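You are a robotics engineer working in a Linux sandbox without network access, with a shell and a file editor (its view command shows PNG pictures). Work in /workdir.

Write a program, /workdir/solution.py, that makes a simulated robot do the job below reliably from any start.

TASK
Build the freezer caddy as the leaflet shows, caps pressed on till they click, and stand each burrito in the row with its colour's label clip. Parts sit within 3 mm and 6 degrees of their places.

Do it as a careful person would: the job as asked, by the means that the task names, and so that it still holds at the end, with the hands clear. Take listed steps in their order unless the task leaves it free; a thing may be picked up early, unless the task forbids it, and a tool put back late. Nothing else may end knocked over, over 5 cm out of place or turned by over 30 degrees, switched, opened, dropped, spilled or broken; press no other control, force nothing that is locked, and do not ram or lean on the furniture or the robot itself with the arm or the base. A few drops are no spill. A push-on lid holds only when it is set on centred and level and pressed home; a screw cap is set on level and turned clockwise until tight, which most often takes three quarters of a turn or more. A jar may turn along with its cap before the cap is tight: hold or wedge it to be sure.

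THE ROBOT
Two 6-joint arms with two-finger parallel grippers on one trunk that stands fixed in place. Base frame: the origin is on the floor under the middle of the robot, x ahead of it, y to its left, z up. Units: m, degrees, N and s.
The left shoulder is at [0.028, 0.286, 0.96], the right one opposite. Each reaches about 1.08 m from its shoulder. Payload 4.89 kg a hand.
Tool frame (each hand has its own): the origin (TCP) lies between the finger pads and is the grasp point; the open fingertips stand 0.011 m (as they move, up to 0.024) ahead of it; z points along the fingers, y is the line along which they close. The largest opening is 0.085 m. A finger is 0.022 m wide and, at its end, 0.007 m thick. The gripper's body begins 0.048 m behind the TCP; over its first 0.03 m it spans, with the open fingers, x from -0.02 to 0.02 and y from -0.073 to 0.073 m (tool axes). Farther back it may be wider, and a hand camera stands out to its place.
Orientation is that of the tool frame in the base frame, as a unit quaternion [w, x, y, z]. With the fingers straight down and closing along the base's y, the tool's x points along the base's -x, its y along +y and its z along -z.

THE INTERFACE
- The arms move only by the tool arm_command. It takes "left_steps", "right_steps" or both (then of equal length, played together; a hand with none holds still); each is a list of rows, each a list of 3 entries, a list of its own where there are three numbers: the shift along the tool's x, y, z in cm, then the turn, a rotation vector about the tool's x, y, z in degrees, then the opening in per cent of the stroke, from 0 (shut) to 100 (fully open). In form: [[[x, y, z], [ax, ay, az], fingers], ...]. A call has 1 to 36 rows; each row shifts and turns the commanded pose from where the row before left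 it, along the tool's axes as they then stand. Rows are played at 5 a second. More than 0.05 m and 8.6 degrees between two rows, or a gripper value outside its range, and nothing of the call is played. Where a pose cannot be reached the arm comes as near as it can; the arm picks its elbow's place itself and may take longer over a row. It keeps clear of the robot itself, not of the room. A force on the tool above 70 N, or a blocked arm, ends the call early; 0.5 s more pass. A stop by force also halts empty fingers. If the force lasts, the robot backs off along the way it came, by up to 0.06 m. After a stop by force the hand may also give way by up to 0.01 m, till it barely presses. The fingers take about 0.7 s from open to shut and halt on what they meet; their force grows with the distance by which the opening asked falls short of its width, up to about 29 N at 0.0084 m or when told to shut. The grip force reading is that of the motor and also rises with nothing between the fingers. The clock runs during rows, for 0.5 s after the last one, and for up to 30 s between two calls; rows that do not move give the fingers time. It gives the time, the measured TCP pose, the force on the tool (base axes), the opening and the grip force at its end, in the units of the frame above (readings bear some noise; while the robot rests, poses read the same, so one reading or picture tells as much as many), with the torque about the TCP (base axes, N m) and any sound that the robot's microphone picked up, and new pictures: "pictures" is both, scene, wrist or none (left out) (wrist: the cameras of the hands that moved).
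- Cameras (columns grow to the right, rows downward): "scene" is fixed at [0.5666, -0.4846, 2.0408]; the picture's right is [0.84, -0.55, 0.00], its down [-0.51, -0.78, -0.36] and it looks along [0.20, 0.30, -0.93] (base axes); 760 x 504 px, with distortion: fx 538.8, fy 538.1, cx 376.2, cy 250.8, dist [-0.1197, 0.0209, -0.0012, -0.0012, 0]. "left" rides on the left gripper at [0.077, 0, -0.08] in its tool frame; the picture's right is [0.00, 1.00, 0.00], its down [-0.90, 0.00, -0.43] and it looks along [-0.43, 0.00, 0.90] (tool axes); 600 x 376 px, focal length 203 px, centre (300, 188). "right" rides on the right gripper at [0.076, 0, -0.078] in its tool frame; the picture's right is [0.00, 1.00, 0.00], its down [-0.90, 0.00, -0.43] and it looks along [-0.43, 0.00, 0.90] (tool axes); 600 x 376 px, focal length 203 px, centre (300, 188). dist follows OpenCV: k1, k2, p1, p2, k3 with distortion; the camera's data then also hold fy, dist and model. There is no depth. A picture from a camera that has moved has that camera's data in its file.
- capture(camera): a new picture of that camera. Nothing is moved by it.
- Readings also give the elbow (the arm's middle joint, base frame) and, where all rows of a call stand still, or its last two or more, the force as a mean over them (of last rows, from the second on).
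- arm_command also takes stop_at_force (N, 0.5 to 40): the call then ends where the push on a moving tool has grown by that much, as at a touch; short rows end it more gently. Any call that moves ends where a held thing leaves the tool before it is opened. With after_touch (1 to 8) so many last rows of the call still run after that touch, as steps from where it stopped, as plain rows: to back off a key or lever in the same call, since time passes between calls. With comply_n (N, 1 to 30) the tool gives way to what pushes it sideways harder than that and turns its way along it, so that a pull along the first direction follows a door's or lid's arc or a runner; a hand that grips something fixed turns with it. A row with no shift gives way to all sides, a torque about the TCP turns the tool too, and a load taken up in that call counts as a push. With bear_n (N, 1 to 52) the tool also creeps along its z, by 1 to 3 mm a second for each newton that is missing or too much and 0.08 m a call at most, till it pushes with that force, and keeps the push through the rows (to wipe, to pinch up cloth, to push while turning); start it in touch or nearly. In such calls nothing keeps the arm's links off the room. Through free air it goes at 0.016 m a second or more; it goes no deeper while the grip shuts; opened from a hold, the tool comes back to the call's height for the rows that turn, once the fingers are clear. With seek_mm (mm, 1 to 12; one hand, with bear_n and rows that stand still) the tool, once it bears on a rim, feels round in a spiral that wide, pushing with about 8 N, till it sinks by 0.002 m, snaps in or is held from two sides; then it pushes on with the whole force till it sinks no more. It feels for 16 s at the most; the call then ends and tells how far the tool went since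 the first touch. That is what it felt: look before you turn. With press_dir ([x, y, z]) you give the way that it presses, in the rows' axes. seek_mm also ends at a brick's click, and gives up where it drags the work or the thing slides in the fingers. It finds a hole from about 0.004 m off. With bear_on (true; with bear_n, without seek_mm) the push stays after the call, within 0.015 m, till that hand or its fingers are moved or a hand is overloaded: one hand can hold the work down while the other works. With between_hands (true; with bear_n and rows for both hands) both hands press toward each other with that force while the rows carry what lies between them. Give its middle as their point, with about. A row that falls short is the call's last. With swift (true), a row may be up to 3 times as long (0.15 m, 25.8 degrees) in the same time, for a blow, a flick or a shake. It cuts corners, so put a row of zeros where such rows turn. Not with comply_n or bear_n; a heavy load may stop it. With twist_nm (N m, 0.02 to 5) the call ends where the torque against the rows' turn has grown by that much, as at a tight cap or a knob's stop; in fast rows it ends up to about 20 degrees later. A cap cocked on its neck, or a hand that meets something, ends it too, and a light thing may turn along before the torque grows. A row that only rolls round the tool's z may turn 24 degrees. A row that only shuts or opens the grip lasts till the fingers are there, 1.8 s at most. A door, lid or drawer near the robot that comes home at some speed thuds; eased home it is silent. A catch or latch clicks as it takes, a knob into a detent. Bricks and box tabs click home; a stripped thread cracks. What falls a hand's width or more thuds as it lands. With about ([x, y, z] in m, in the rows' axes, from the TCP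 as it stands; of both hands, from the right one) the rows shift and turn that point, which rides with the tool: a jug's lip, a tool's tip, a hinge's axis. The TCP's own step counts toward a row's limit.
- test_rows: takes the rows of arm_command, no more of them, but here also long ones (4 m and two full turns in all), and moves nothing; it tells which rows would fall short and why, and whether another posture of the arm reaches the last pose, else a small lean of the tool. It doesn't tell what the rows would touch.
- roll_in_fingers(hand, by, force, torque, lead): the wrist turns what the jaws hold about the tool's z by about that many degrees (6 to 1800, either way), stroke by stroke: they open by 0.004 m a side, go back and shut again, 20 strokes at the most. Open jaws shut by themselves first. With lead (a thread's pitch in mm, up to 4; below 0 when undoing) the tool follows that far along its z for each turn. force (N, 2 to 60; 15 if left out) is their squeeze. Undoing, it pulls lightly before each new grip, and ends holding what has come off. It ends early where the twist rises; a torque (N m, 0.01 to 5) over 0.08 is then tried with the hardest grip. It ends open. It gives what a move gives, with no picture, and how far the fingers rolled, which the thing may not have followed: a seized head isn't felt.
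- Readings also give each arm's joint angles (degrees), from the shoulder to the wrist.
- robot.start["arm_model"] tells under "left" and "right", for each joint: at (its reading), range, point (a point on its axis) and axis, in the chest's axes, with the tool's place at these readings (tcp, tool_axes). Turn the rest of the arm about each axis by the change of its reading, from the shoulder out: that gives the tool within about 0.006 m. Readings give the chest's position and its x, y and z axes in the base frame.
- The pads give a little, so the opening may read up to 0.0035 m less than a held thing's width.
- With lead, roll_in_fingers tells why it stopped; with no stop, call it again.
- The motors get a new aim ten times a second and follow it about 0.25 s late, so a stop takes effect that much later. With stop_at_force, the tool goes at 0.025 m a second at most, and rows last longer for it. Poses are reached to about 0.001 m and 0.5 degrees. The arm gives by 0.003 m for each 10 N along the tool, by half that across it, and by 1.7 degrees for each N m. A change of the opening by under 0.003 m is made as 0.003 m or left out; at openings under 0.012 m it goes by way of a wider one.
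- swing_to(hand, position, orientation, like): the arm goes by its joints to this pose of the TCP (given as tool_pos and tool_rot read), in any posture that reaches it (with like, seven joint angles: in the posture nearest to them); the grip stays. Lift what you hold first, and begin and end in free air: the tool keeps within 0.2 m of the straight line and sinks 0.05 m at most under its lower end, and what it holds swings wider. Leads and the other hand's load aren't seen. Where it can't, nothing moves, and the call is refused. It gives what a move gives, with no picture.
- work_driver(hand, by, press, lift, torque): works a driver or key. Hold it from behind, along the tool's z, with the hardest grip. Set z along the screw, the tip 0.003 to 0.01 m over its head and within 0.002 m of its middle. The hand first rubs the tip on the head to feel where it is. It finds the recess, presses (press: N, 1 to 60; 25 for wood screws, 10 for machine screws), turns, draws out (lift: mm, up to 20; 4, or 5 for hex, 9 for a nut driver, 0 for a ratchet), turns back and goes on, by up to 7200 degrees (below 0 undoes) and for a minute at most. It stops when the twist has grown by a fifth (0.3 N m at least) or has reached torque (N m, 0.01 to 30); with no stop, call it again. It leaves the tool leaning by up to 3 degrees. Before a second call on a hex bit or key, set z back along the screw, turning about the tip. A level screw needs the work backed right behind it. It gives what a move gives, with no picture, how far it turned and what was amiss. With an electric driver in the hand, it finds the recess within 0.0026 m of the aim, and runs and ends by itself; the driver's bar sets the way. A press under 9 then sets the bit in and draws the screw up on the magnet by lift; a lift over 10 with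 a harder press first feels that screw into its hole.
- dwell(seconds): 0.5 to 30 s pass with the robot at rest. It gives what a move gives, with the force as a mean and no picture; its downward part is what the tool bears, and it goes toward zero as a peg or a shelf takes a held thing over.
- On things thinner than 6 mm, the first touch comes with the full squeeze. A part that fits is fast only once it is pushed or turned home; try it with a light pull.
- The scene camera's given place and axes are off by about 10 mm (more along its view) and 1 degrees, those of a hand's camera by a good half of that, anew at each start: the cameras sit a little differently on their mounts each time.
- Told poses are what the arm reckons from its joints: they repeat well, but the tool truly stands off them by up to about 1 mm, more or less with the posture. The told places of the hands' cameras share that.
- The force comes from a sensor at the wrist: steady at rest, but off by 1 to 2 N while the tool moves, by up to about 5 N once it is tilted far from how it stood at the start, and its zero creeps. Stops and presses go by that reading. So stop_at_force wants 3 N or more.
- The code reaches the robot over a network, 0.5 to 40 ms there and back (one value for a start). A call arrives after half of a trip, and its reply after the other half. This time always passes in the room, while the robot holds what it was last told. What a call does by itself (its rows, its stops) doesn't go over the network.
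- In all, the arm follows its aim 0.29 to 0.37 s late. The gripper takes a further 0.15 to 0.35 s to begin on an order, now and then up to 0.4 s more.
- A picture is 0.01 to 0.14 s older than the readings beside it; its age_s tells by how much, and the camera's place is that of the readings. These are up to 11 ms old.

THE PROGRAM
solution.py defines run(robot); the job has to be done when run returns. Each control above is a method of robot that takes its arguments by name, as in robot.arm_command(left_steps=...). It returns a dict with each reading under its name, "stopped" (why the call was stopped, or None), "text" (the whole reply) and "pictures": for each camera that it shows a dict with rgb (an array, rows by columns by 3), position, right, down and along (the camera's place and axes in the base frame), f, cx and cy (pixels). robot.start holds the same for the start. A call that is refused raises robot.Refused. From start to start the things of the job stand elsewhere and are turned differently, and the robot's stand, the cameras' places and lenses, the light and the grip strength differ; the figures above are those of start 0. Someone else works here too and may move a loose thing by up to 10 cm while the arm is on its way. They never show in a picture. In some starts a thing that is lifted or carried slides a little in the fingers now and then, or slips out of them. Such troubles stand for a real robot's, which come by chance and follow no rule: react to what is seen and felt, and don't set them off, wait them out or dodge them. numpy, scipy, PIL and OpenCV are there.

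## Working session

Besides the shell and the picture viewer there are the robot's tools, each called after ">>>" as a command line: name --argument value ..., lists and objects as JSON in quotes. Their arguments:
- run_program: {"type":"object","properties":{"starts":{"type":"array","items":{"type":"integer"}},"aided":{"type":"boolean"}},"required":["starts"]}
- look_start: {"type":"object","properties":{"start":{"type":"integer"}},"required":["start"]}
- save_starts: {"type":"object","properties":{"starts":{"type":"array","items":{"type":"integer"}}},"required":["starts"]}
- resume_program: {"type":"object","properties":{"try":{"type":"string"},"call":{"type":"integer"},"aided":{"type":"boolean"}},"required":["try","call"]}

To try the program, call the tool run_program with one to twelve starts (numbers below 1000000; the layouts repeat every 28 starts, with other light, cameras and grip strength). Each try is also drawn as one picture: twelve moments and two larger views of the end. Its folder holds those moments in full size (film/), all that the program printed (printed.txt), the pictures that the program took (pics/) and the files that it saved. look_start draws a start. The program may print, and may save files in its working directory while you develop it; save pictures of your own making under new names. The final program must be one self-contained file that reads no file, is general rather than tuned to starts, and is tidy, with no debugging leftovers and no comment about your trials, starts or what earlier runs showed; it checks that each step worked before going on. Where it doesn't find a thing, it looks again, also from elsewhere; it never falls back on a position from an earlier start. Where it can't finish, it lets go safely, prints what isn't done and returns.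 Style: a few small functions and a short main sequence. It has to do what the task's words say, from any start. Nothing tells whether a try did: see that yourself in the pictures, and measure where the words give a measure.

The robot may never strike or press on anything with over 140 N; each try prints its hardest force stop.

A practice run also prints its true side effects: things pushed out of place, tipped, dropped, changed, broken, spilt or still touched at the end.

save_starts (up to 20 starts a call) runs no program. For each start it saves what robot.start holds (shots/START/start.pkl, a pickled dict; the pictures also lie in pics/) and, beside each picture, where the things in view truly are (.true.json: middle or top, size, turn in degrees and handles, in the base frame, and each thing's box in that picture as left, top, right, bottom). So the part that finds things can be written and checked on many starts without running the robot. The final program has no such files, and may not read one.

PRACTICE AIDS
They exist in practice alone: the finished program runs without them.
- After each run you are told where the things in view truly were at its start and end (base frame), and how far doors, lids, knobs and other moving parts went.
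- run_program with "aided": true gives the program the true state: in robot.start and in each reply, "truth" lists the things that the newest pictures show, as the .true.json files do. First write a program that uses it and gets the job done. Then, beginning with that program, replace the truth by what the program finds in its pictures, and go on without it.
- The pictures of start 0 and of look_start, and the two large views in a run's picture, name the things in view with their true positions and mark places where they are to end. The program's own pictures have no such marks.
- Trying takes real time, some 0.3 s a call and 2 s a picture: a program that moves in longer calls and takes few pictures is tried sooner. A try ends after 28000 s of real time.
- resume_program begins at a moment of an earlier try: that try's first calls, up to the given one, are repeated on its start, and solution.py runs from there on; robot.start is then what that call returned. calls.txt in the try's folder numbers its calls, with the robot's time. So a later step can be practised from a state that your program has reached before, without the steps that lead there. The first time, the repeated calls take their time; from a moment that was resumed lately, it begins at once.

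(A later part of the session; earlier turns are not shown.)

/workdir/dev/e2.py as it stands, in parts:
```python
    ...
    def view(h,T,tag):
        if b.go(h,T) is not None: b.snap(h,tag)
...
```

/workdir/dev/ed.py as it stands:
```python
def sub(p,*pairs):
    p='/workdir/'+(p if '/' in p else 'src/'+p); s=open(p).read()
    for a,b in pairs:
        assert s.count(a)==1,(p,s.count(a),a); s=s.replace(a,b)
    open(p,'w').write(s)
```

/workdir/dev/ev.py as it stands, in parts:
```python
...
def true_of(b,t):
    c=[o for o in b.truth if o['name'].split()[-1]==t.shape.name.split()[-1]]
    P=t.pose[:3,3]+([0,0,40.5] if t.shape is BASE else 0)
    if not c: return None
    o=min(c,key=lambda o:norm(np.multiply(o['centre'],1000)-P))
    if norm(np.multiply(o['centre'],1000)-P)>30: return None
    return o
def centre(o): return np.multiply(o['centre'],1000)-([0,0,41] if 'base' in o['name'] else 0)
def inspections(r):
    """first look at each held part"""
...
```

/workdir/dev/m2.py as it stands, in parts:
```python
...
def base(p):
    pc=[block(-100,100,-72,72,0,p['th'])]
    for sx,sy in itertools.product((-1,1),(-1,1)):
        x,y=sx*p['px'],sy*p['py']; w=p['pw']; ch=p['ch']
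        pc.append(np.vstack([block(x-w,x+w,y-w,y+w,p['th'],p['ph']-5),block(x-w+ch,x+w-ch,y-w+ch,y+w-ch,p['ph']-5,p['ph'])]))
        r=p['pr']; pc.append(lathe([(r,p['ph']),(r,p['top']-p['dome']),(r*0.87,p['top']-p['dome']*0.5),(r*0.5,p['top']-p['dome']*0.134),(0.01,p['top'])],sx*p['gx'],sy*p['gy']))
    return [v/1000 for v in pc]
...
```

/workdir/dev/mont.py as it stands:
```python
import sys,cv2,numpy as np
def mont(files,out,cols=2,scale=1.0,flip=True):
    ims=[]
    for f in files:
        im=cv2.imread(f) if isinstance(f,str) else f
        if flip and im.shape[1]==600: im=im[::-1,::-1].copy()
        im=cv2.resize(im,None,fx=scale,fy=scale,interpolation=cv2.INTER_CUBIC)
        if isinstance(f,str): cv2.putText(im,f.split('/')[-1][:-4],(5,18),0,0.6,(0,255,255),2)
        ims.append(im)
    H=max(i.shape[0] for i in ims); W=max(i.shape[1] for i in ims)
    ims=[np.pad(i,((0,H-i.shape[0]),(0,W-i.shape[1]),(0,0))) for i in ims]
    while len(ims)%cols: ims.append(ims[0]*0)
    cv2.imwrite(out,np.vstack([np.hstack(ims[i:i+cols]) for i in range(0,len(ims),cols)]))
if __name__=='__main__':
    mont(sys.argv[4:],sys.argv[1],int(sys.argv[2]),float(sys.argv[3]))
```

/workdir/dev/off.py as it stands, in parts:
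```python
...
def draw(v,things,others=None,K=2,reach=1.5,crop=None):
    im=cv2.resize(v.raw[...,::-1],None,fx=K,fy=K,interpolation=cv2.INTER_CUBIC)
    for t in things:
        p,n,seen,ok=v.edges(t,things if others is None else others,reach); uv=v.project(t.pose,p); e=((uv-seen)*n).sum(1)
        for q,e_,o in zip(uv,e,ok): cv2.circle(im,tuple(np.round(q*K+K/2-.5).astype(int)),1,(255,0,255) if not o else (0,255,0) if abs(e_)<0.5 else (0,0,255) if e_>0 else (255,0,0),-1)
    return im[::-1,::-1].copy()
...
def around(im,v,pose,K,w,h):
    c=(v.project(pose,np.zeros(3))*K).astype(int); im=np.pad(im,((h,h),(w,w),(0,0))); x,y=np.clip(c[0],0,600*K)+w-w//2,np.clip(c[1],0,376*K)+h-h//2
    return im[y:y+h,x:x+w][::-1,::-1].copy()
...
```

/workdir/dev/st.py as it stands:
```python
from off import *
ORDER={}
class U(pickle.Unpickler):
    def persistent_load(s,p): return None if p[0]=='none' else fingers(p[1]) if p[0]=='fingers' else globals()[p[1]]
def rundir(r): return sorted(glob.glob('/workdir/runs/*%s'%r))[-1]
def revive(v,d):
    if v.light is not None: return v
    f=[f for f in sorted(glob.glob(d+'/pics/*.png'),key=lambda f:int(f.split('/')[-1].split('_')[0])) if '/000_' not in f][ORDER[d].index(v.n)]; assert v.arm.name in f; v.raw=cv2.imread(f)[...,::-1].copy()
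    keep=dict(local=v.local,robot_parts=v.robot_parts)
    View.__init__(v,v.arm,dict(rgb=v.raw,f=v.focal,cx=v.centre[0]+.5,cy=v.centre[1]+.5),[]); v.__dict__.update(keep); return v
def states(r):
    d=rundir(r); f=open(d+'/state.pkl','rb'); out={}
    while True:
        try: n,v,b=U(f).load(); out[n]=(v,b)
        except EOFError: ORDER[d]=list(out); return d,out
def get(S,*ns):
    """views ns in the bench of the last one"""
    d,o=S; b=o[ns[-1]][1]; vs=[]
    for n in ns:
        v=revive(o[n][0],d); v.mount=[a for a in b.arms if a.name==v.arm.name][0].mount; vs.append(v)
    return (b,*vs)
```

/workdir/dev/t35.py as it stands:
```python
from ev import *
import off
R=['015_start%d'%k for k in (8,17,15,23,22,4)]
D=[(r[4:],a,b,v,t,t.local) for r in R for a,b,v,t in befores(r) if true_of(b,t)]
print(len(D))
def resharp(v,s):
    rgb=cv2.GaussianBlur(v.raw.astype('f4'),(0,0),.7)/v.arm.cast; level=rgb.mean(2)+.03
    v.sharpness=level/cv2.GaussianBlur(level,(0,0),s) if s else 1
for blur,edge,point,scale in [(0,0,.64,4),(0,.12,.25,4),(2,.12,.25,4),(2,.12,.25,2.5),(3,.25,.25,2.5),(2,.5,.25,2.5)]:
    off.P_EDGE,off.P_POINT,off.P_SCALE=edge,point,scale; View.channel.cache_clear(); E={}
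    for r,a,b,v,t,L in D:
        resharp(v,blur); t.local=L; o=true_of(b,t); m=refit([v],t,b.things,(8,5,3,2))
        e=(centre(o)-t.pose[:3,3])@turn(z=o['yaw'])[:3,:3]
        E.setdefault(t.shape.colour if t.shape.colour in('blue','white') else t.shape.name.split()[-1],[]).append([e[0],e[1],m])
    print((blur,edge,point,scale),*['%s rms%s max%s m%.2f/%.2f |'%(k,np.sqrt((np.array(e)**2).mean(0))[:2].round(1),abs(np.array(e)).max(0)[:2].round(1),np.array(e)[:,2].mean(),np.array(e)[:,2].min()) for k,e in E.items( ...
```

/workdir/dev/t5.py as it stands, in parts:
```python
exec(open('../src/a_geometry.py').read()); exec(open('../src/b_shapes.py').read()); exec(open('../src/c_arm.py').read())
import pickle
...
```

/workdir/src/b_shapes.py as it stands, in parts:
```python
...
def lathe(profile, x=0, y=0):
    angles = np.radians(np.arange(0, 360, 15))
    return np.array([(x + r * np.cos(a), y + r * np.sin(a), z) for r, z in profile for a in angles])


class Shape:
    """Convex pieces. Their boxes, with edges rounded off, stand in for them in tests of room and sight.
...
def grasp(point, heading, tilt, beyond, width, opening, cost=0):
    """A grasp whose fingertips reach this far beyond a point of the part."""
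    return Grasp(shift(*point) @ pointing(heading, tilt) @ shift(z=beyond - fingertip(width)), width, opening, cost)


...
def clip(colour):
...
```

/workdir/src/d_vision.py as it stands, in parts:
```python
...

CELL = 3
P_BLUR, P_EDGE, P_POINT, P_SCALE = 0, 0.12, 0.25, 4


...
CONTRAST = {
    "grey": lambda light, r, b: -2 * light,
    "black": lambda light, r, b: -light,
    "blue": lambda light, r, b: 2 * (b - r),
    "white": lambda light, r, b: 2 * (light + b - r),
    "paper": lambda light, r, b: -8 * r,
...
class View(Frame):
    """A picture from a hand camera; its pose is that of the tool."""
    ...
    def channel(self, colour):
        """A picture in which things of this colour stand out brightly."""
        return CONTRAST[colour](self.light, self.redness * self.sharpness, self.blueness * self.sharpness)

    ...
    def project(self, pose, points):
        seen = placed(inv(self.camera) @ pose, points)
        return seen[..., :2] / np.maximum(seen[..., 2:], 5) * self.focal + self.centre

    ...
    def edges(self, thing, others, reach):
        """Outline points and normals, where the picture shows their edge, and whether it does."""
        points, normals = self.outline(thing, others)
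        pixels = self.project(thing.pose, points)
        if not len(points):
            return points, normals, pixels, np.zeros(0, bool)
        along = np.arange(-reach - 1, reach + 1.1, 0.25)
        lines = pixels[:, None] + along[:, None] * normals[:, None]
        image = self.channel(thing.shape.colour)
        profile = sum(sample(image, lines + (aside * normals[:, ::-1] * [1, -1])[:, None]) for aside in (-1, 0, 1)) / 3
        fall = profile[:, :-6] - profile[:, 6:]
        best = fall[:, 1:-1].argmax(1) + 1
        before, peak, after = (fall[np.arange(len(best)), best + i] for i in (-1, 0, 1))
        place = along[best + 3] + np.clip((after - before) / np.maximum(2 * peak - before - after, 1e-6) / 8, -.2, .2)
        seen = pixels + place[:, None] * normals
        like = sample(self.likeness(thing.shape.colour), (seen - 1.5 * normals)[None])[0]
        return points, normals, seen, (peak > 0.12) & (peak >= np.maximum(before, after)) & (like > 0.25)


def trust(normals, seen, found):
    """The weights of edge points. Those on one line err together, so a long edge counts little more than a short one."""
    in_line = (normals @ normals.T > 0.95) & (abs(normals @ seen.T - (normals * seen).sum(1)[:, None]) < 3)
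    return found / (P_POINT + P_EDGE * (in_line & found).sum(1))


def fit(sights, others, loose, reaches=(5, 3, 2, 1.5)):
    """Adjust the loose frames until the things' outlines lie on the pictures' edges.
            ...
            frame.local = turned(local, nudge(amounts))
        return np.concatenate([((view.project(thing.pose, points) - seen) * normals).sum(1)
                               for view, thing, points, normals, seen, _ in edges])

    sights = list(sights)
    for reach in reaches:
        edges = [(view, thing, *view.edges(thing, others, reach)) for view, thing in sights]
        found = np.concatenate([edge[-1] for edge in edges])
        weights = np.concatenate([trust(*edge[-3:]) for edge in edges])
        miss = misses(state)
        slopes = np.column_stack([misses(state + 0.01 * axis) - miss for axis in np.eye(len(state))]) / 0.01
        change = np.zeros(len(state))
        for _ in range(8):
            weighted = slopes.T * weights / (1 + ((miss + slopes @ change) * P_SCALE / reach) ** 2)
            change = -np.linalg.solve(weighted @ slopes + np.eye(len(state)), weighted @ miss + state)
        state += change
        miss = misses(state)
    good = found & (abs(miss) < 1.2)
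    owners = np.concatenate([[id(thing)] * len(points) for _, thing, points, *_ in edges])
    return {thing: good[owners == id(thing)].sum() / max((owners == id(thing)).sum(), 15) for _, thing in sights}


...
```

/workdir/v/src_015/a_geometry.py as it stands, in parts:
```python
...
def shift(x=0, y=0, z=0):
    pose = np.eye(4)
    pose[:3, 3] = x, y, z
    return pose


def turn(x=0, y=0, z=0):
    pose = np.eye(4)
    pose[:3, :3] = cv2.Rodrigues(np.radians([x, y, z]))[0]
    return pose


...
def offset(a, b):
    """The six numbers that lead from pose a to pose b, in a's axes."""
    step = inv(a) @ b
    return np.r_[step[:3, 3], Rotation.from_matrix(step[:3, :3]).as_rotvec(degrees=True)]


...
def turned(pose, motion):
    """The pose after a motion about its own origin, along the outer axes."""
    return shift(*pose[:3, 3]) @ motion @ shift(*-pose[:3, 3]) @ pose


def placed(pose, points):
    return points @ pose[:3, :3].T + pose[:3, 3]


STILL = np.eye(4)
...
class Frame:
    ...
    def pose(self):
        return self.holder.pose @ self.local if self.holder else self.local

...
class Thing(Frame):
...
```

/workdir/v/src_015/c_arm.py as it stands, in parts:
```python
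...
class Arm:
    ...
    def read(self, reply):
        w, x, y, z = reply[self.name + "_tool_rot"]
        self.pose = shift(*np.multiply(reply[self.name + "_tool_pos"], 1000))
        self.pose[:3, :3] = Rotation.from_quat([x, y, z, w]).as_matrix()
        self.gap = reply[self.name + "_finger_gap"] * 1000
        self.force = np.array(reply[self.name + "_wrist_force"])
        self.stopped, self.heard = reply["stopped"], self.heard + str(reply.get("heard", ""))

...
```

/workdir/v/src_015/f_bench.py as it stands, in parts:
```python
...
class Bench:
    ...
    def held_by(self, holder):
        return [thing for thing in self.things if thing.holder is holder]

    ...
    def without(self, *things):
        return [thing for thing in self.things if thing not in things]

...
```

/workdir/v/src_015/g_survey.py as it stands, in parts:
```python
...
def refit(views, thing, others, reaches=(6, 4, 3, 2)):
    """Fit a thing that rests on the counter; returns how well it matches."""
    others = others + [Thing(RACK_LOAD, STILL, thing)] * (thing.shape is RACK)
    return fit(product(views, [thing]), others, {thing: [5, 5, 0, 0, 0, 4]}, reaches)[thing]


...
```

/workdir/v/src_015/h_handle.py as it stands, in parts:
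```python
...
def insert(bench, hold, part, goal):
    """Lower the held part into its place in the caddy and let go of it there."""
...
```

```bash
cd /workdir/dev && cat > t36.py <<'E'
exec(open('t35.py').read().split('for blur,')[0])
off.P_EDGE,off.P_POINT,off.P_SCALE=.12,.25,4; ims=[]
for r,a,b,v,t,L in D:
    resharp(v,2.5); t.local=L; o=true_of(b,t); m=refit([v],t,b.things,(8,5,3,2))
    e=(centre(o)-t.pose[:3,3])@v.pose[:3,:3]
    if norm(e)>2.2 or 'clip' in t.shape.name:
        print(r,a,t.shape.name,round(m,2),e.round(1),'prior',((centre(o)-L[:3,3])@v.pose[:3,:3]).round(1))
        if norm(e)>2.5 and len(ims)<12: ims.append(around(draw(v,[t],b.things,K=2)[::-1,::-1],v,t.pose,2,260,560))
ims+=[ims[0]*0]*(-len(ims)%6)
cv2.imwrite('/workdir/v/a.png',np.vstack([np.hstack(ims[i:i+6]) for i in range(0,len(ims),6)]))
E
OMP_NUM_THREADS=1 python t36.py
```

```text
109
start8 293 red clip 1.0 [ 0.5  0.1 -0.2] prior [ 0.   0.3 -0. ]
start8 295 red clip 0.93 [-0.3  0.3  0.1] prior [ 0.5  0.1 -0.2]
start8 322 green clip 0.96 [-2.3 -0.1  0.6] prior [ 0.  -0.4 -0. ]
start8 324 green clip 0.49 [-2.6 -0.2  0.7] prior [-2.1  0.1  0.6]
start8 348 red burrito 0.7 [1.3 0.8 1.7] prior [-1.4  1.2 -1.8]
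start8 367 red burrito 0.62 [ 1.6 -0.5  1.6] prior [-1.8  0.4 -1.8]
start8 434 green burrito 0.6 [1.4 0.4 2.4] prior [ 0.7 -0.8  1.1]
start8 480 green burrito 0.64 [ 1.8 -0.3  1.8] prior [ 0.7 -1.   0.7]
start17 137 short divider 0.97 [ 1.3  1.8 -0.3] prior [ 0.3 -0.2 -0.1]
start17 287 red clip 0.97 [ 0.1  0.1 -0. ] prior [-2.3  0.6  0.8]
start17 289 red clip 0.95 [-0.8  0.2  0.3] prior [ 0.   0.2 -0. ]
start17 314 green clip 0.92 [-0.3 -1.3 -0.3] prior [ 0.7 -0.5  0.7]
start17 316 green clip 0.98 [ 0.6 -1.8  0.6] prior [-0.2 -1.3 -0.2]
start17 337 red burrito 0.53 [ 1.9 -0.2  2.6] prior [1.5 2.3 1.9]
start17 360 red burrito 0.59 [-3.1 -0.  -1.8] prior [-2.5  0.7 -1.4]
start17 362 red burrito 0.45 [-2.5  0.4 -1.5] prior [-3.5 -0.1 -2. ]
start17 412 green burrito 0.71 [1.2 0.2 2. ] prior [-0.1 -0.9 -0.1]
start15 175 long divider 0.64 [-2.9  0.2  0.8] prior [ 0.9 -0.2 -0.2]
```

View /workdir/v/a.png

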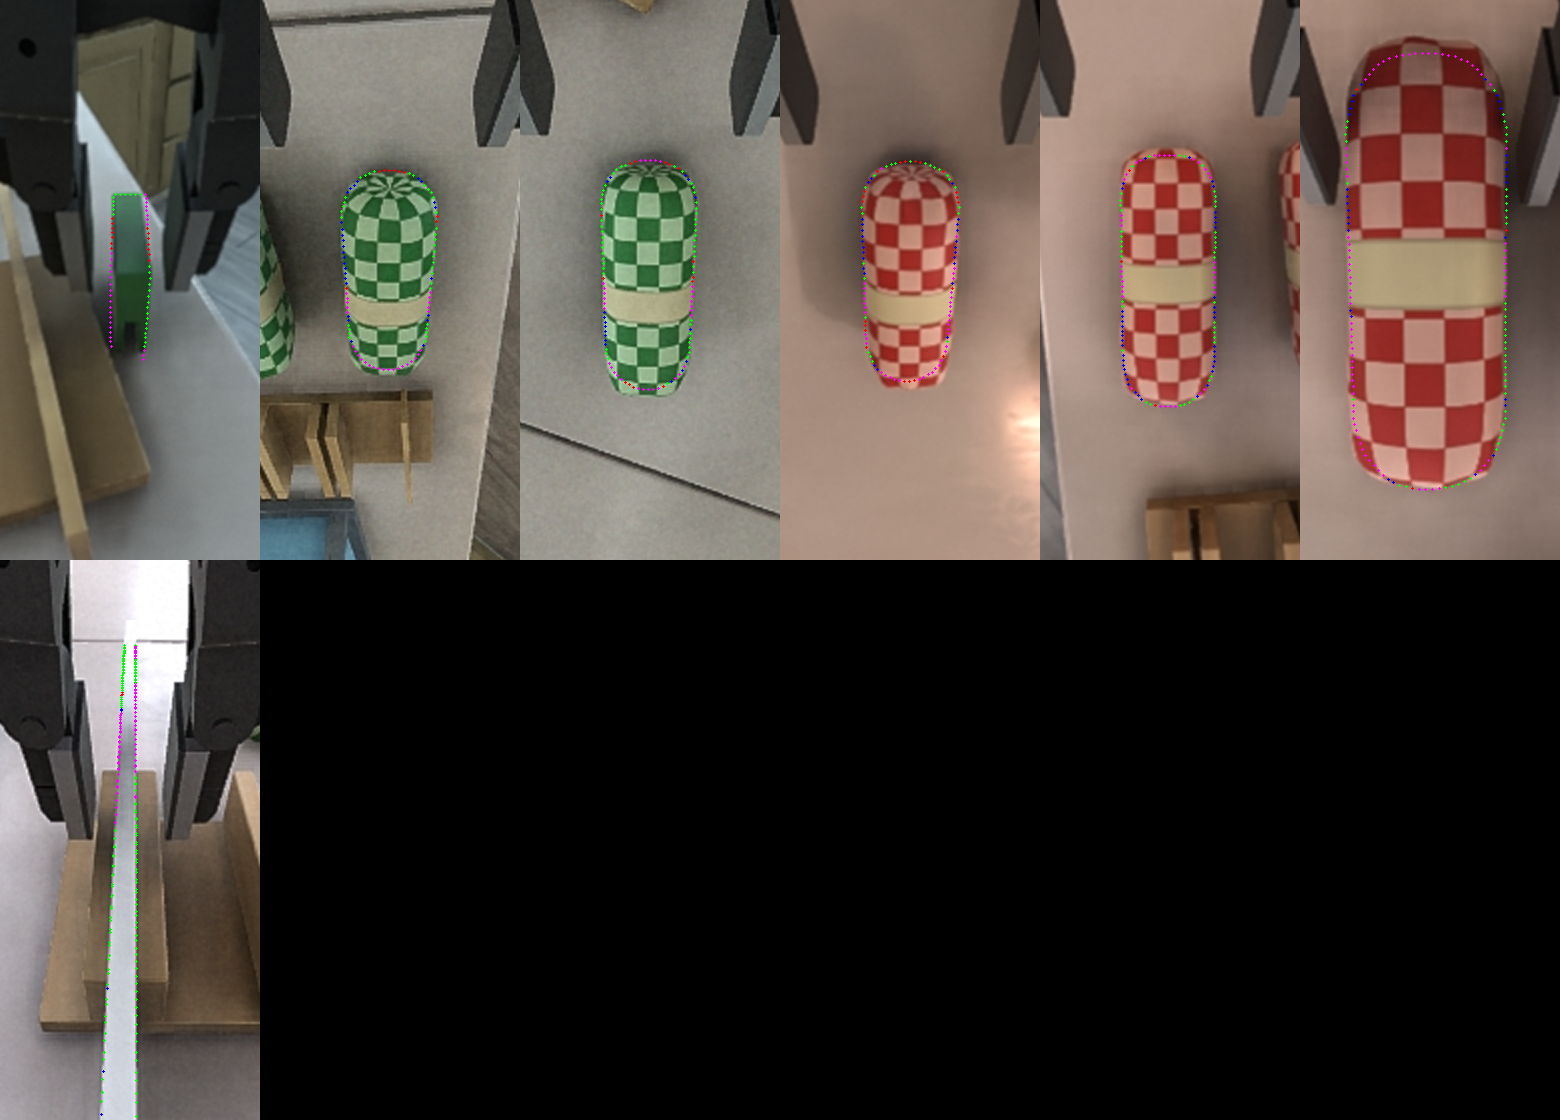

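```bash
cd /workdir/dev && cat > t37.py <<'E'
exec(open('t35.py').read().split('for blur,')[0])
D=[d for d in D if 'burr' in d[4].shape.name]
print([o['size'] for o in D[0][2].truth if 'burr' in o['name']][0])
off.P_EDGE,off.P_POINT,off.P_SCALE=.12,.25,2.5
for d in D: resharp(d[3],2.5)
def trial(prof):
    E=[]
    for r,a,b,v,t,L in D:
        c=t.shape.colour; roll=lathe([(r,z*e) for r,z in prof for e in (-1,1)])
        u=Thing(Shape(c+' burrito',c,[roll],rounding=19),L); o=true_of(b,u); m=refit([v],u,b.without(t),(8,5,3,2))
        e=(centre(o)-u.pose[:3,3])@turn(z=o['yaw'])[:3,:3]; E.append([e[0],e[1],m])
    E=np.array(E); return '%s m %.2f/%.2f'%(np.sqrt((E**2).mean(0))[:2].round(2),E[:,2].mean(),E[:,2].min())
for prof in [((21,38),(19,46),(14.5,52),(8,55)),((21,38),(19.5,47),(16,53),(10,55)),((21,38),(19,47),(14,55)),((21,36),(19.5,46),(15.5,55)),((21,40),(19.5,48),(17,53),(13,55)),((21,38),(19,47),(12,56)),((21.3,36),(19,47),(15,54),(8,57))]:
    print(prof,trial(prof))
prof=((21,38),(19,47),(14,55))
for hi_r,hi_g in ((.35,.3),(.25,.2),(.8,.6)):
    off.CONTRAST['red']=lambda l,r,b:2*np.minimum(r,hi_r); off.CONTRAST['green']=lambda l,r,b:2*np.minimum(-r,hi_g); View.channel.cache_clear(); print(hi_r,trial(prof))
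E
OMP_NUM_THREADS=1 python t37.py
```

```text
109
[0.042, 0.042, 0.11]
((21, 38), (19, 46), (14.5, 52), (8, 55)) [0.56 1.83] m 0.53/0.31
((21, 38), (19.5, 47), (16, 53), (10, 55)) [0.53 0.59] m 0.64/0.44
((21, 38), (19, 47), (14, 55)) [0.57 0.92] m 0.59/0.38
((21, 36), (19.5, 46), (15.5, 55)) [0.44 1.28] m 0.59/0.37
((21, 40), (19.5, 48), (17, 53), (13, 55)) [0.41 0.8 ] m 0.66/0.42
((21, 38), (19, 47), (12, 56)) [0.42 1.29] m 0.57/0.33
((21.3, 36), (19, 47), (15, 54), (8, 57)) [0.43 1.07] m 0.60/0.36
0.35 [0.41 0.79] m 0.55/0.31
0.25 [0.58 0.72] m 0.48/0.30
0.8 [0.45 0.99] m 0.59/0.42
```

```bash
cd /workdir/dev && cat > t38.py <<'E'
exec(open('t37.py').read().split('for prof in')[0])
for prof in [((21,40),(19.8,47),(17,52.5),(11,55)),((21,42),(19.5,49),(16.5,53.5),(10,55)),((20.8,40),(19.5,48),(17,52),(12,55)),((21,41),(20,48),(17.5,52.5),(12,55)),((21,41),(19,50),(14,54.3),(6,55))]:
    print(prof,trial(prof))
E
OMP_NUM_THREADS=1 python t38.py
cat > t39.py <<'E'
from ev import *
import off
R=['015_start%d'%k for k in (8,17,15,23,22,4)]
D=[(r[4:],a,b,v1,v2,t,(t.local,b.base.local,v2.local)) for r in R for a,b,v1,v2,t in inspections(r) if true_of(b,t) and true_of(b,b.base) and 'burr' not in t.shape.name]
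def resharp(v,s):
    rgb=cv2.GaussianBlur(v.raw.astype('f4'),(0,0),.7)/v.arm.cast; level=rgb.mean(2)+.03
    v.sharpness=level/cv2.GaussianBlur(level,(0,0),s) if s else 1
for d in D: resharp(d[3],2.5); resharp(d[4],2.5)
def rel(b,t):
    e=(centre(true_of(b,t))-t.pose[:3,3])-(centre(true_of(b,b.base))-b.base.pose[:3,3])
    return e@t.pose[:3,:3]
def trial(name,play,basep=[3,3,1,0,0,2],side=[1.2,1.2,1.2,.2,.2,.2],built=True,reaches=(8,5,3,2,1.5),show=False,pert=STILL):
    E={}
    for r,a,b,v1,v2,t,L in D:
        t.local,b.base.local,v2.local=L; t.local=t.local@pert
        th=[b.base,*[x for x in b.held_by(b.base) if built],t]
        m=fit(product((v1,v2),th),b.things,{b.base:basep,t:play,v2:side},reaches) if reaches else {t:0,b.base:0}
        e=np.r_[rel(b,t),offset(L[0],t.local)[4],m[t],m[b.base]]
        E.setdefault(t.shape.colour if t.shape.colour in('blue','white') else 'clip',[]).append(e)
        if show and (abs(e[:4])>[1.6,1.4,2,1.2]).any(): print('   ',r,a,t.shape.name,e.round(1))
    print(name,*['%s rms%s max%s m%.2f/%.2f |'%(k,np.sqrt((np.array(e)**2).mean(0))[:4].round(1),abs(np.array(e)).max(0)[:4].round(1),np.array(e)[:,4].mean(),np.array(e)[:,4].min()) for k,e in E.items()],flush=True)
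if __name__=='__main__':
    print(len(D))
    trial('none',[0]*6,reaches=())
    for scale in (4,2.5):
        off.P_SCALE=scale
        trial('loose',[5,.3,5,.3,6,.3]); trial('tight',[2,.3,.7,.2,.4,.2]); trial('tight base',[2,.3,.7,.2,.4,.2],[1.5,1.5,.7,0,0,.7]); trial('no built',[2,.3,.7,.2,.4,.2],[1.5,1.5,.7,0,0,.7],built=False)
E
OMP_NUM_THREADS=1 python t39.py | sed -e 's/  */ /g'
```

```text
109
[0.042, 0.042, 0.11]
((21, 40), (19.8, 47), (17, 52.5), (11, 55)) [0.46 0.57] m 0.66/0.43
((21, 42), (19.5, 49), (16.5, 53.5), (10, 55)) [0.4  0.74] m 0.67/0.43
((20.8, 40), (19.5, 48), (17, 52), (12, 55)) [0.38 0.62] m 0.65/0.41
((21, 41), (20, 48), (17.5, 52.5), (12, 55)) [0.43 0.68] m 0.68/0.37
((21, 41), (19, 50), (14, 54.3), (6, 55)) [0.44 0.63] m 0.69/0.40
36
none blue rms[1.3 1. 1.4 0. ] max[3. 2.7 2.6 0. ] m0.00/0.00 | white rms[1.2 1.3 0.8 0. ] max[2.5 2.7 1.8 0. ] m0.00/0.00 | clip rms[1. 0.7 0.6 0. ] max[1.5 1. 1.1 0. ] m0.00/0.00 |
loose blue rms[0.8 0.4 0.6 0.4] max[1.8 0.7 1.2 0.9] m0.92/0.73 | white rms[1. 0.5 1.3 1.2] max[2.5 1.1 2.5 2.1] m0.68/0.53 | clip rms[1.2 2. 0.9 0. ] max[2.2 3.8 1.2 0. ] m0.89/0.79 |
tight blue rms[0.7 0.4 0.5 0.1] max[1.6 0.8 1.2 0.1] m0.93/0.73 | white rms[0.5 0.5 0.6 0.1] max[0.8 1.1 1.4 0.2] m0.67/0.52 | clip rms[1.1 0.7 0.9 0. ] max[2. 0.8 1.1 0. ] m0.81/0.49 |
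tight base blue rms[0.7 0.4 0.7 0.1] max[1.6 0.8 1.2 0.1] m0.93/0.74 | white rms[0.4 0.5 0.6 0.1] max[0.7 1.1 1.5 0.2] m0.67/0.52 | clip rms[1.1 0.6 0.8 0. ] max[2. 0.8 1.1 0. ] m0.82/0.49 |
no built blue rms[0.7 0.5 0.8 0.1] max[1.6 1.3 1.6 0.2] m0.93/0.74 | white rms[0.4 0.6 0.6 0.1] max[1. 0.9 1.5 0.2] m0.67/0.51 | clip rms[1.2 0.7 0.4 0. ] max[2.3 1. 0.8 0. ] m0.80/0.47 |
loose blue rms[0.8 0.4 0.5 0.4] max[1.8 0.7 1.2 1.3] m0.93/0.74 | white rms[1. 0.5 1.3 1.1] max[2.5 1.1 2.6 2. ] m0.69/0.55 | clip rms[1.2 2.4 0.8 0.1] max[2.1 4.7 1.1 0.2] m0.89/0.77 |
tight blue rms[0.7 0.4 0.5 0.1] max[1.7 0.9 1.1 0.2] m0.93/0.76 | white rms[0.6 0.5 0.7 0.1] max[1.5 1.1 1.6 0.3] m0.67/0.53 | clip rms[1.1 0.8 0.8 0. ] max[2. 1.2 1.1 0. ] m0.81/0.45 |
tight base blue rms[0.7 0.4 0.5 0.1] max[1.7 0.9 1.1 0.2] m0.93/0.74 | white rms[0.5 0.5 0.7 0.1] max[1.1 1.1 1.6 0.3] m0.67/0.53 | clip rms[1.1 0.8 0.8 0. ] max[2. 1.2 1.1 0. ] m0.81/0.45 |
no built blue rms[0.7 0.5 0.6 0.1] max[1.7 1.1 1.2 0.2] m0.93/0.77 | white rms[0.6 0.5 0.7 0.2] max[1.4 1. 1.7 0.3] m0.67/0.51 | clip rms[1.3 0.9 0.7 0. ] max[2.5 1.3 1.3 0. ] m0.80/0.45 |
```

```bash
cd /workdir && python - <<'E'
import sys; sys.path.insert(0,'dev')
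from ed import sub
sub('b_shapes.py',('((21, 38), (19, 46), (14.5, 52), (8, 55))','((21, 40), (19.8, 47), (17, 52.5), (11, 55))'))
sub('d_vision.py',('= 0, 0.12, 0.25, 4','= 2.5, 0.12, 0.25, 3'))
E
cd dev && cat > t40.py <<'E'
from t39 import *
trial('tight',[2,.3,.7,.2,.4,.2],[1.5,1.5,.7,0,0,.7],show=True)
rows=[]
for r,a,b,v1,v2,t,L in D:
    if (r,a) in (('start17',324),('start8',332)):
        ims=[]
        for play in ([2,.3,.7,.2,.4,.2],[5,.3,5,.3,6,.3]):
            t.local,b.base.local,v2.local=L; th=[b.base,*b.held_by(b.base),t]
            m=fit(product((v1,v2),th),b.things,{b.base:[1.5,1.5,.7,0,0,.7],t:play,v2:[1.2,1.2,1.2,.2,.2,.2]},(8,5,3,2,1.5)); print(m[t],offset(L[0],t.local),rel(b,t))
            ims+=[around(draw(v,th,b.things,K=K)[::-1,::-1],v,t.pose,K,400,400) for v,K in ((v1,3),(v2,6))]
        rows.append(np.hstack(ims))
cv2.imwrite('/workdir/v/a.png',np.vstack(rows))
E
OMP_NUM_THREADS=1 python t40.py | sed -e 's/  */ /g'
```

```text
 start8 332 green clip [ 2. -0.8 -1.1 -0. 0.8 0.6]
 start22 57 side panel [ 1.7 0.3 -0.2 -0.1 0.9 0.7]
tight blue rms[0.7 0.4 0.5 0.1] max[1.7 0.8 1.1 0.2] m0.93/0.75 | white rms[0.5 0.5 0.7 0.1] max[0.7 1.1 1.6 0.3] m0.67/0.53 | clip rms[1.1 0.7 0.8 0. ] max[2. 1. 1.1 0. ] m0.81/0.48 |
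0.8433734939759037 [-0.02 0.09 0.12 -0.01 -0. -0.02] [ 2. -0.77 -1.1 ]
0.8433734939759037 [-0.08 0.09 0.18 -0.02 0.01 -0.05] [ 2.06 -0.78 -1.15]
0.47619047619047616 [ 0.09 1.36 1.08 0.02 0. -0. ] [ 0.62 -0.96 -0.61]
0.782608695652174 [-0.24 4.63 -0.32 -0.59 0.08 -0.01] [ 0.96 -4.22 0.74]
```

View /workdir/v/a.png

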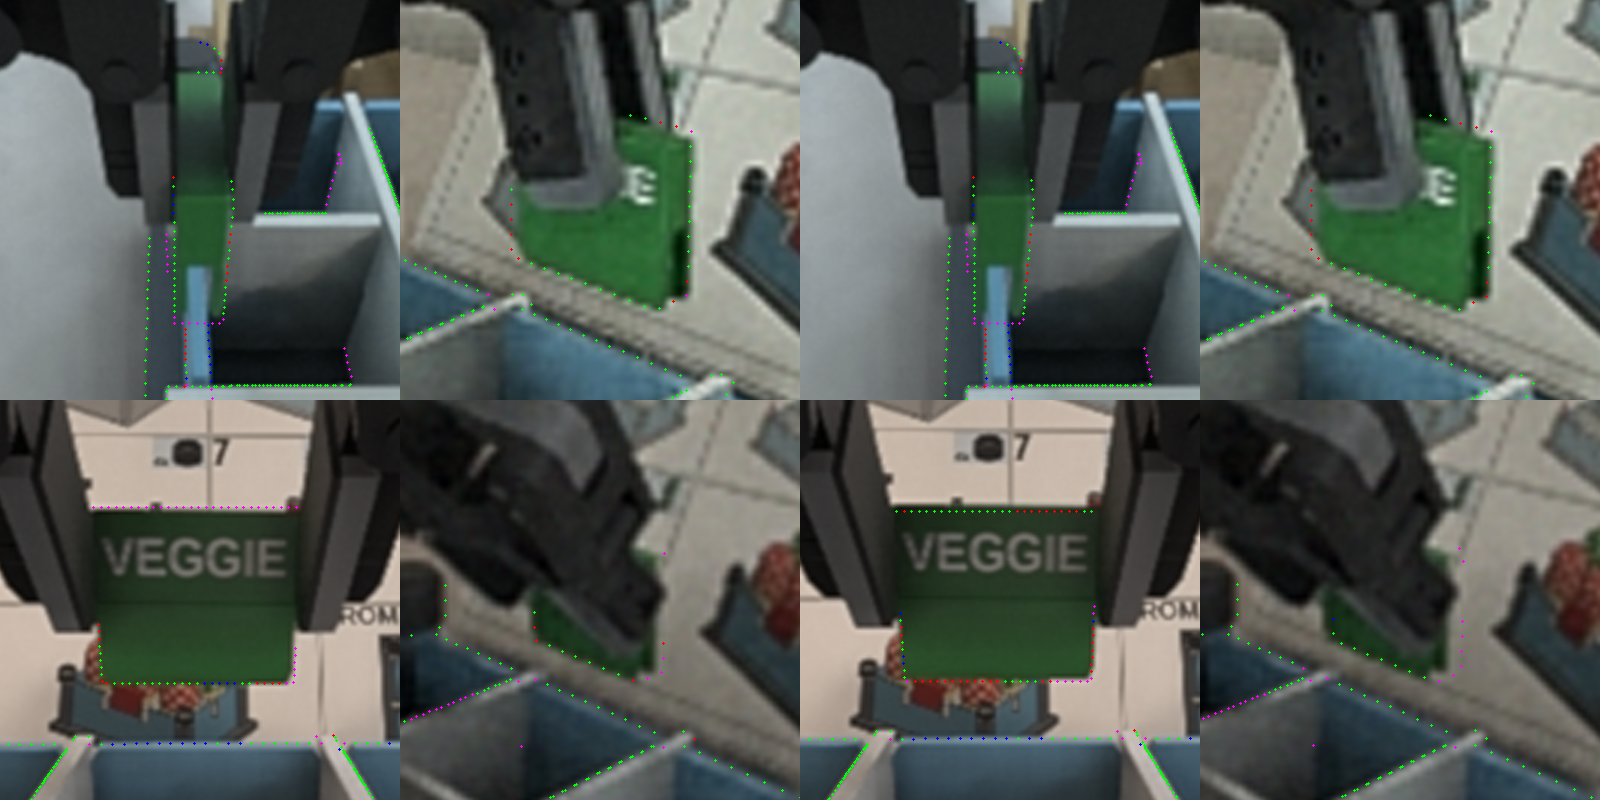

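```bash
cd /workdir && python - <<'E'
import sys; sys.path.insert(0,'dev')
from ed import sub
sub('d_vision.py',
('''"white": lambda light, r, b: 2 * (light + b - r),''','''"white": lambda light, r, b: 2 * (light + np.minimum(b - r, 0.75 - 2 * (b - r))),'''),
('''        along = np.arange(-reach - 1, reach + 1.1, 0.25)
''','''        grain = np.clip(P_GRAIN * self.focal / placed(inv(self.camera) @ thing.pose, points)[:, 2:], 1, 2.5)
        normals, along = normals * grain, np.arange(-reach - 1, reach + 1.1, 0.25)
'''),
('return points, normals, seen, (peak','return points, normals / grain ** 2, seen, (peak'),
('P_BLUR, P_EDGE, P_POINT, P_SCALE =','P_GRAIN, P_BLUR, P_EDGE, P_POINT, P_SCALE = 0.8,'),
('''def trust(normals, seen, found):''','''def trust(normals, seen):'''),
('''    in_line = (normals @ normals.T > 0.95) & (abs(normals @ seen.T - (normals * seen).sum(1)[:, None]) < 3)
    return found / (P_POINT + P_EDGE * (in_line & found).sum(1))''','''    normals = normals / norm(normals, axis=1, keepdims=True)
    in_line = (normals @ normals.T > 0.95) & (abs(normals @ seen.T - (normals * seen).sum(1)[:, None]) < 3 + P_WIDE)
    return 1 / (P_POINT + P_EDGE * in_line.sum(1))'''),
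('CELL = 3\n','CELL = 3\nP_WIDE = 0\n'),
('np.concatenate([trust(*edge[-3:]) for edge in edges])','np.concatenate([trust(normals, view.project(thing.pose, points)) for view, thing, points, normals, *_ in edges])'),
('slopes.T * weights /','slopes.T * weights * found /'),
('''    return {thing: good[owners == id(thing)].sum() / max((owners == id(thing)).sum(), 15) for _, thing in sights}''',
'''    return {thing: (weights * good)[owners == id(thing)].sum() / max(weights[owners == id(thing)].sum(), 12) for _, thing in sights}'''))
E
cd dev && cat > t41.py <<'E'
from t39 import *
TIGHT,LOOSE=[2,.3,.7,.2,.4,.2],[5,.3,5,.3,6,.3]
def both(pert):
    E={}
    for r,a,b,v1,v2,t,L in D:
        res=[]
        for play,reaches in ((TIGHT,(5,3,2,1.5)),(LOOSE,(12,8,5,3,2,1.5))):
            t.local,b.base.local,v2.local=L; g=t.holder.grasp.pose@shift(z=12)
            W=shift(z=pert[0])@turned(t.pose@g,turn(*t.holder.pose[:3,1]*pert[1]))@inv(g); t.local=inv(t.holder.pose)@W
            th=[b.base,*b.held_by(b.base),t]
            m=fit(product((v1,v2),th),b.things,{b.base:[1.5,1.5,.7,0,0,.7],t:play,v2:[1.2,1.2,1.2,.2,.2,.2]},reaches)
            res.append(np.r_[rel(b,t),offset(L[0],t.local)[3:]@t.holder.grasp.pose[:3,1],m[t]])
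        E.setdefault(t.shape.colour if t.shape.colour in('blue','white') else 'clip',[]).append(res)
    for k,e in E.items():
        e=np.array(e); gain=e[:,1,4]-e[:,0,4]
        print(pert,k,'gain',np.percentile(gain,[0,15,50,85,100]).round(2),'tight',abs(e[:,0,:4]).max(0).round(1),'m%.2f'%e[:,0,4].min(),'loose rms',np.sqrt((e[:,1,:4]**2).mean(0)).round(1),'max',abs(e[:,1,:4]).max(0).round(1),flush=True)
if __name__=='__main__':
    for p in ((0,0),(6,0),(0,4),(10,-7)): both(p)
E
OMP_NUM_THREADS=1 python t41.py | sed -e 's/  */ /g'
```

```text
(0, 0) blue gain [-0.07 -0.02 -0. 0. 0.09] tight [1.6 0.8 1. 0.1] m0.78 loose rms [0.7 0.4 0.6 0.3] max [1.7 0.9 1.7 0.6]
(0, 0) white gain [-0.04 -0.02 0.01 0.06 0.1 ] tight [0.9 1.1 1.7 0.2] m0.44 loose rms [1.1 0.5 1.9 1.6] max [1.9 1.1 3.9 3.2]
(0, 0) clip gain [-0. -0. 0.01 0.13 0.23] tight [1.8 1.1 1. 0.1] m0.51 loose rms [1.3 1.7 0.8 1.8] max [1.8 3.4 1. 2.8]
(6, 0) blue gain [0.1 0.2 0.31 0.34 0.35] tight [1.5 0.8 7.6 0.1] m0.54 loose rms [0.7 0.4 0.7 0.3] max [1.7 0.8 1.8 0.5]
(6, 0) white gain [-0.05 0.03 0.18 0.25 0.27] tight [2.1 1.2 6.8 0.1] m0.38 loose rms [1.4 0.5 2.9 3. ] max [3.4 1.1 7.8 9.1]
(6, 0) clip gain [0.25 0.29 0.4 0.52 0.56] tight [2.1 4.3 6.5 0. ] m0.42 loose rms [1.4 1.8 0.8 1.7] max [2. 3.5 1.2 3. ]
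(0, 4) blue gain [0.08 0.13 0.26 0.32 0.39] tight [2.4 1. 2.9 4. ] m0.58 loose rms [0.8 0.4 0.6 0.3] max [1.7 0.9 1.6 0.7]
(0, 4) white gain [0.02 0.06 0.16 0.2 0.27] tight [2.1 1.2 2.4 4. ] m0.40 loose rms [1. 0.5 1.7 1.3] max [2. 1.1 3.8 2.9]
(0, 4) clip gain [-0.05 -0.02 0.09 0.22 0.28] tight [1.8 1.2 1.4 4. ] m0.44 loose rms [1.3 1.9 0.8 1.8] max [2. 3.7 1.2 2.7]
(10, -7) blue gain [-0.01 0.31 0.49 0.51 0.55] tight [ 5.1 1. 11.5 7.1] m0.35 loose rms [0.7 0.4 4.2 3.4] max [ 1.4 0.8 13.6 11.4]
(10, -7) white gain [-0.14 0.02 0.14 0.3 0.38] tight [ 4.5 1.3 11.4 7.1] m0.33 loose rms [2.1 0.5 5.6 4.7] max [ 4.3 1.1 13.2 10.8]
(10, -7) clip gain [0.45 0.49 0.55 0.56 0.56] tight [ 0.8 1.4 10.8 7. ] m0.21 loose rms [1.4 1.8 0.7 2.4] max [2.1 3.3 1.1 3.9]
```

```bash
cd /workdir/dev && cat > t42.py <<'E'
from t41 import *
ims=[]
for r,a,b,v1,v2,t,L in D:
    if t.shape.colour!='white': continue
    t.local,b.base.local,v2.local=L; th=[b.base,*b.held_by(b.base),t]
    m=fit(product((v1,v2),th),b.things,{b.base:[1.5,1.5,.7,0,0,.7],t:LOOSE,v2:[1.2,1.2,1.2,.2,.2,.2]},(12,8,5,3,2,1.5)); print(r,a,round(m[t],2),offset(L[0],t.local).round(1),rel(b,t).round(1))
    ims.append(around(draw(v2,[t],b.things,K=4)[::-1,::-1],v2,t.pose,4,420,380))
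ims+=[ims[0]*0]*(-len(ims)%4)
cv2.imwrite('/workdir/v/a.png',np.vstack([np.hstack(ims[i:i+4]) for i in range(0,len(ims),4)]))
E
OMP_NUM_THREADS=1 python t42.py | sed -e 's/  */ /g'
```

```text
start8 146 0.78 [ 0.8 0. -0.7 0.1 -0.6 0.1] [-1.2 -1.1 -0.2]
start8 166 0.55 [ 0.4 -0.2 2.1 0. -2.1 0.1] [-0.6 -0.3 -2.1]
start8 186 0.62 [-2. -0.1 -0.8 0. -1.5 -0.1] [1.9 0.2 2. ]
start17 147 0.77 [ 1.1 0. 0.4 -0.1 -0.2 0. ] [-0.8 0.5 -0.3]
start17 168 0.49 [-0.1 -0.1 1.3 -0. -1.7 0. ] [-0.6 0.3 -2.2]
start17 187 0.69 [ 1.2 0. 1. -0. 0.4 0.2] [-1.9 0.5 0.2]
start15 140 0.64 [-3.3 -0.1 0.6 0. -0.2 0. ] [-0. -0.3 -0.8]
start15 163 0.6 [-0.1 -0.1 -1.5 -0. -3.2 0. ] [-1.3 0.7 2.7]
start15 181 0.72 [-4.2 0. -3.6 0. 2.8 0.1] [ 1. -0.1 3.9]
start23 161 0.61 [ 0.2 -0. 0.2 0.1 -0.5 0.1] [-0.7 0.3 -1.6]
start23 178 0.69 [-0.2 0. 1.4 0.1 -0.8 0.1] [-0.3 -0.1 -1.5]
```

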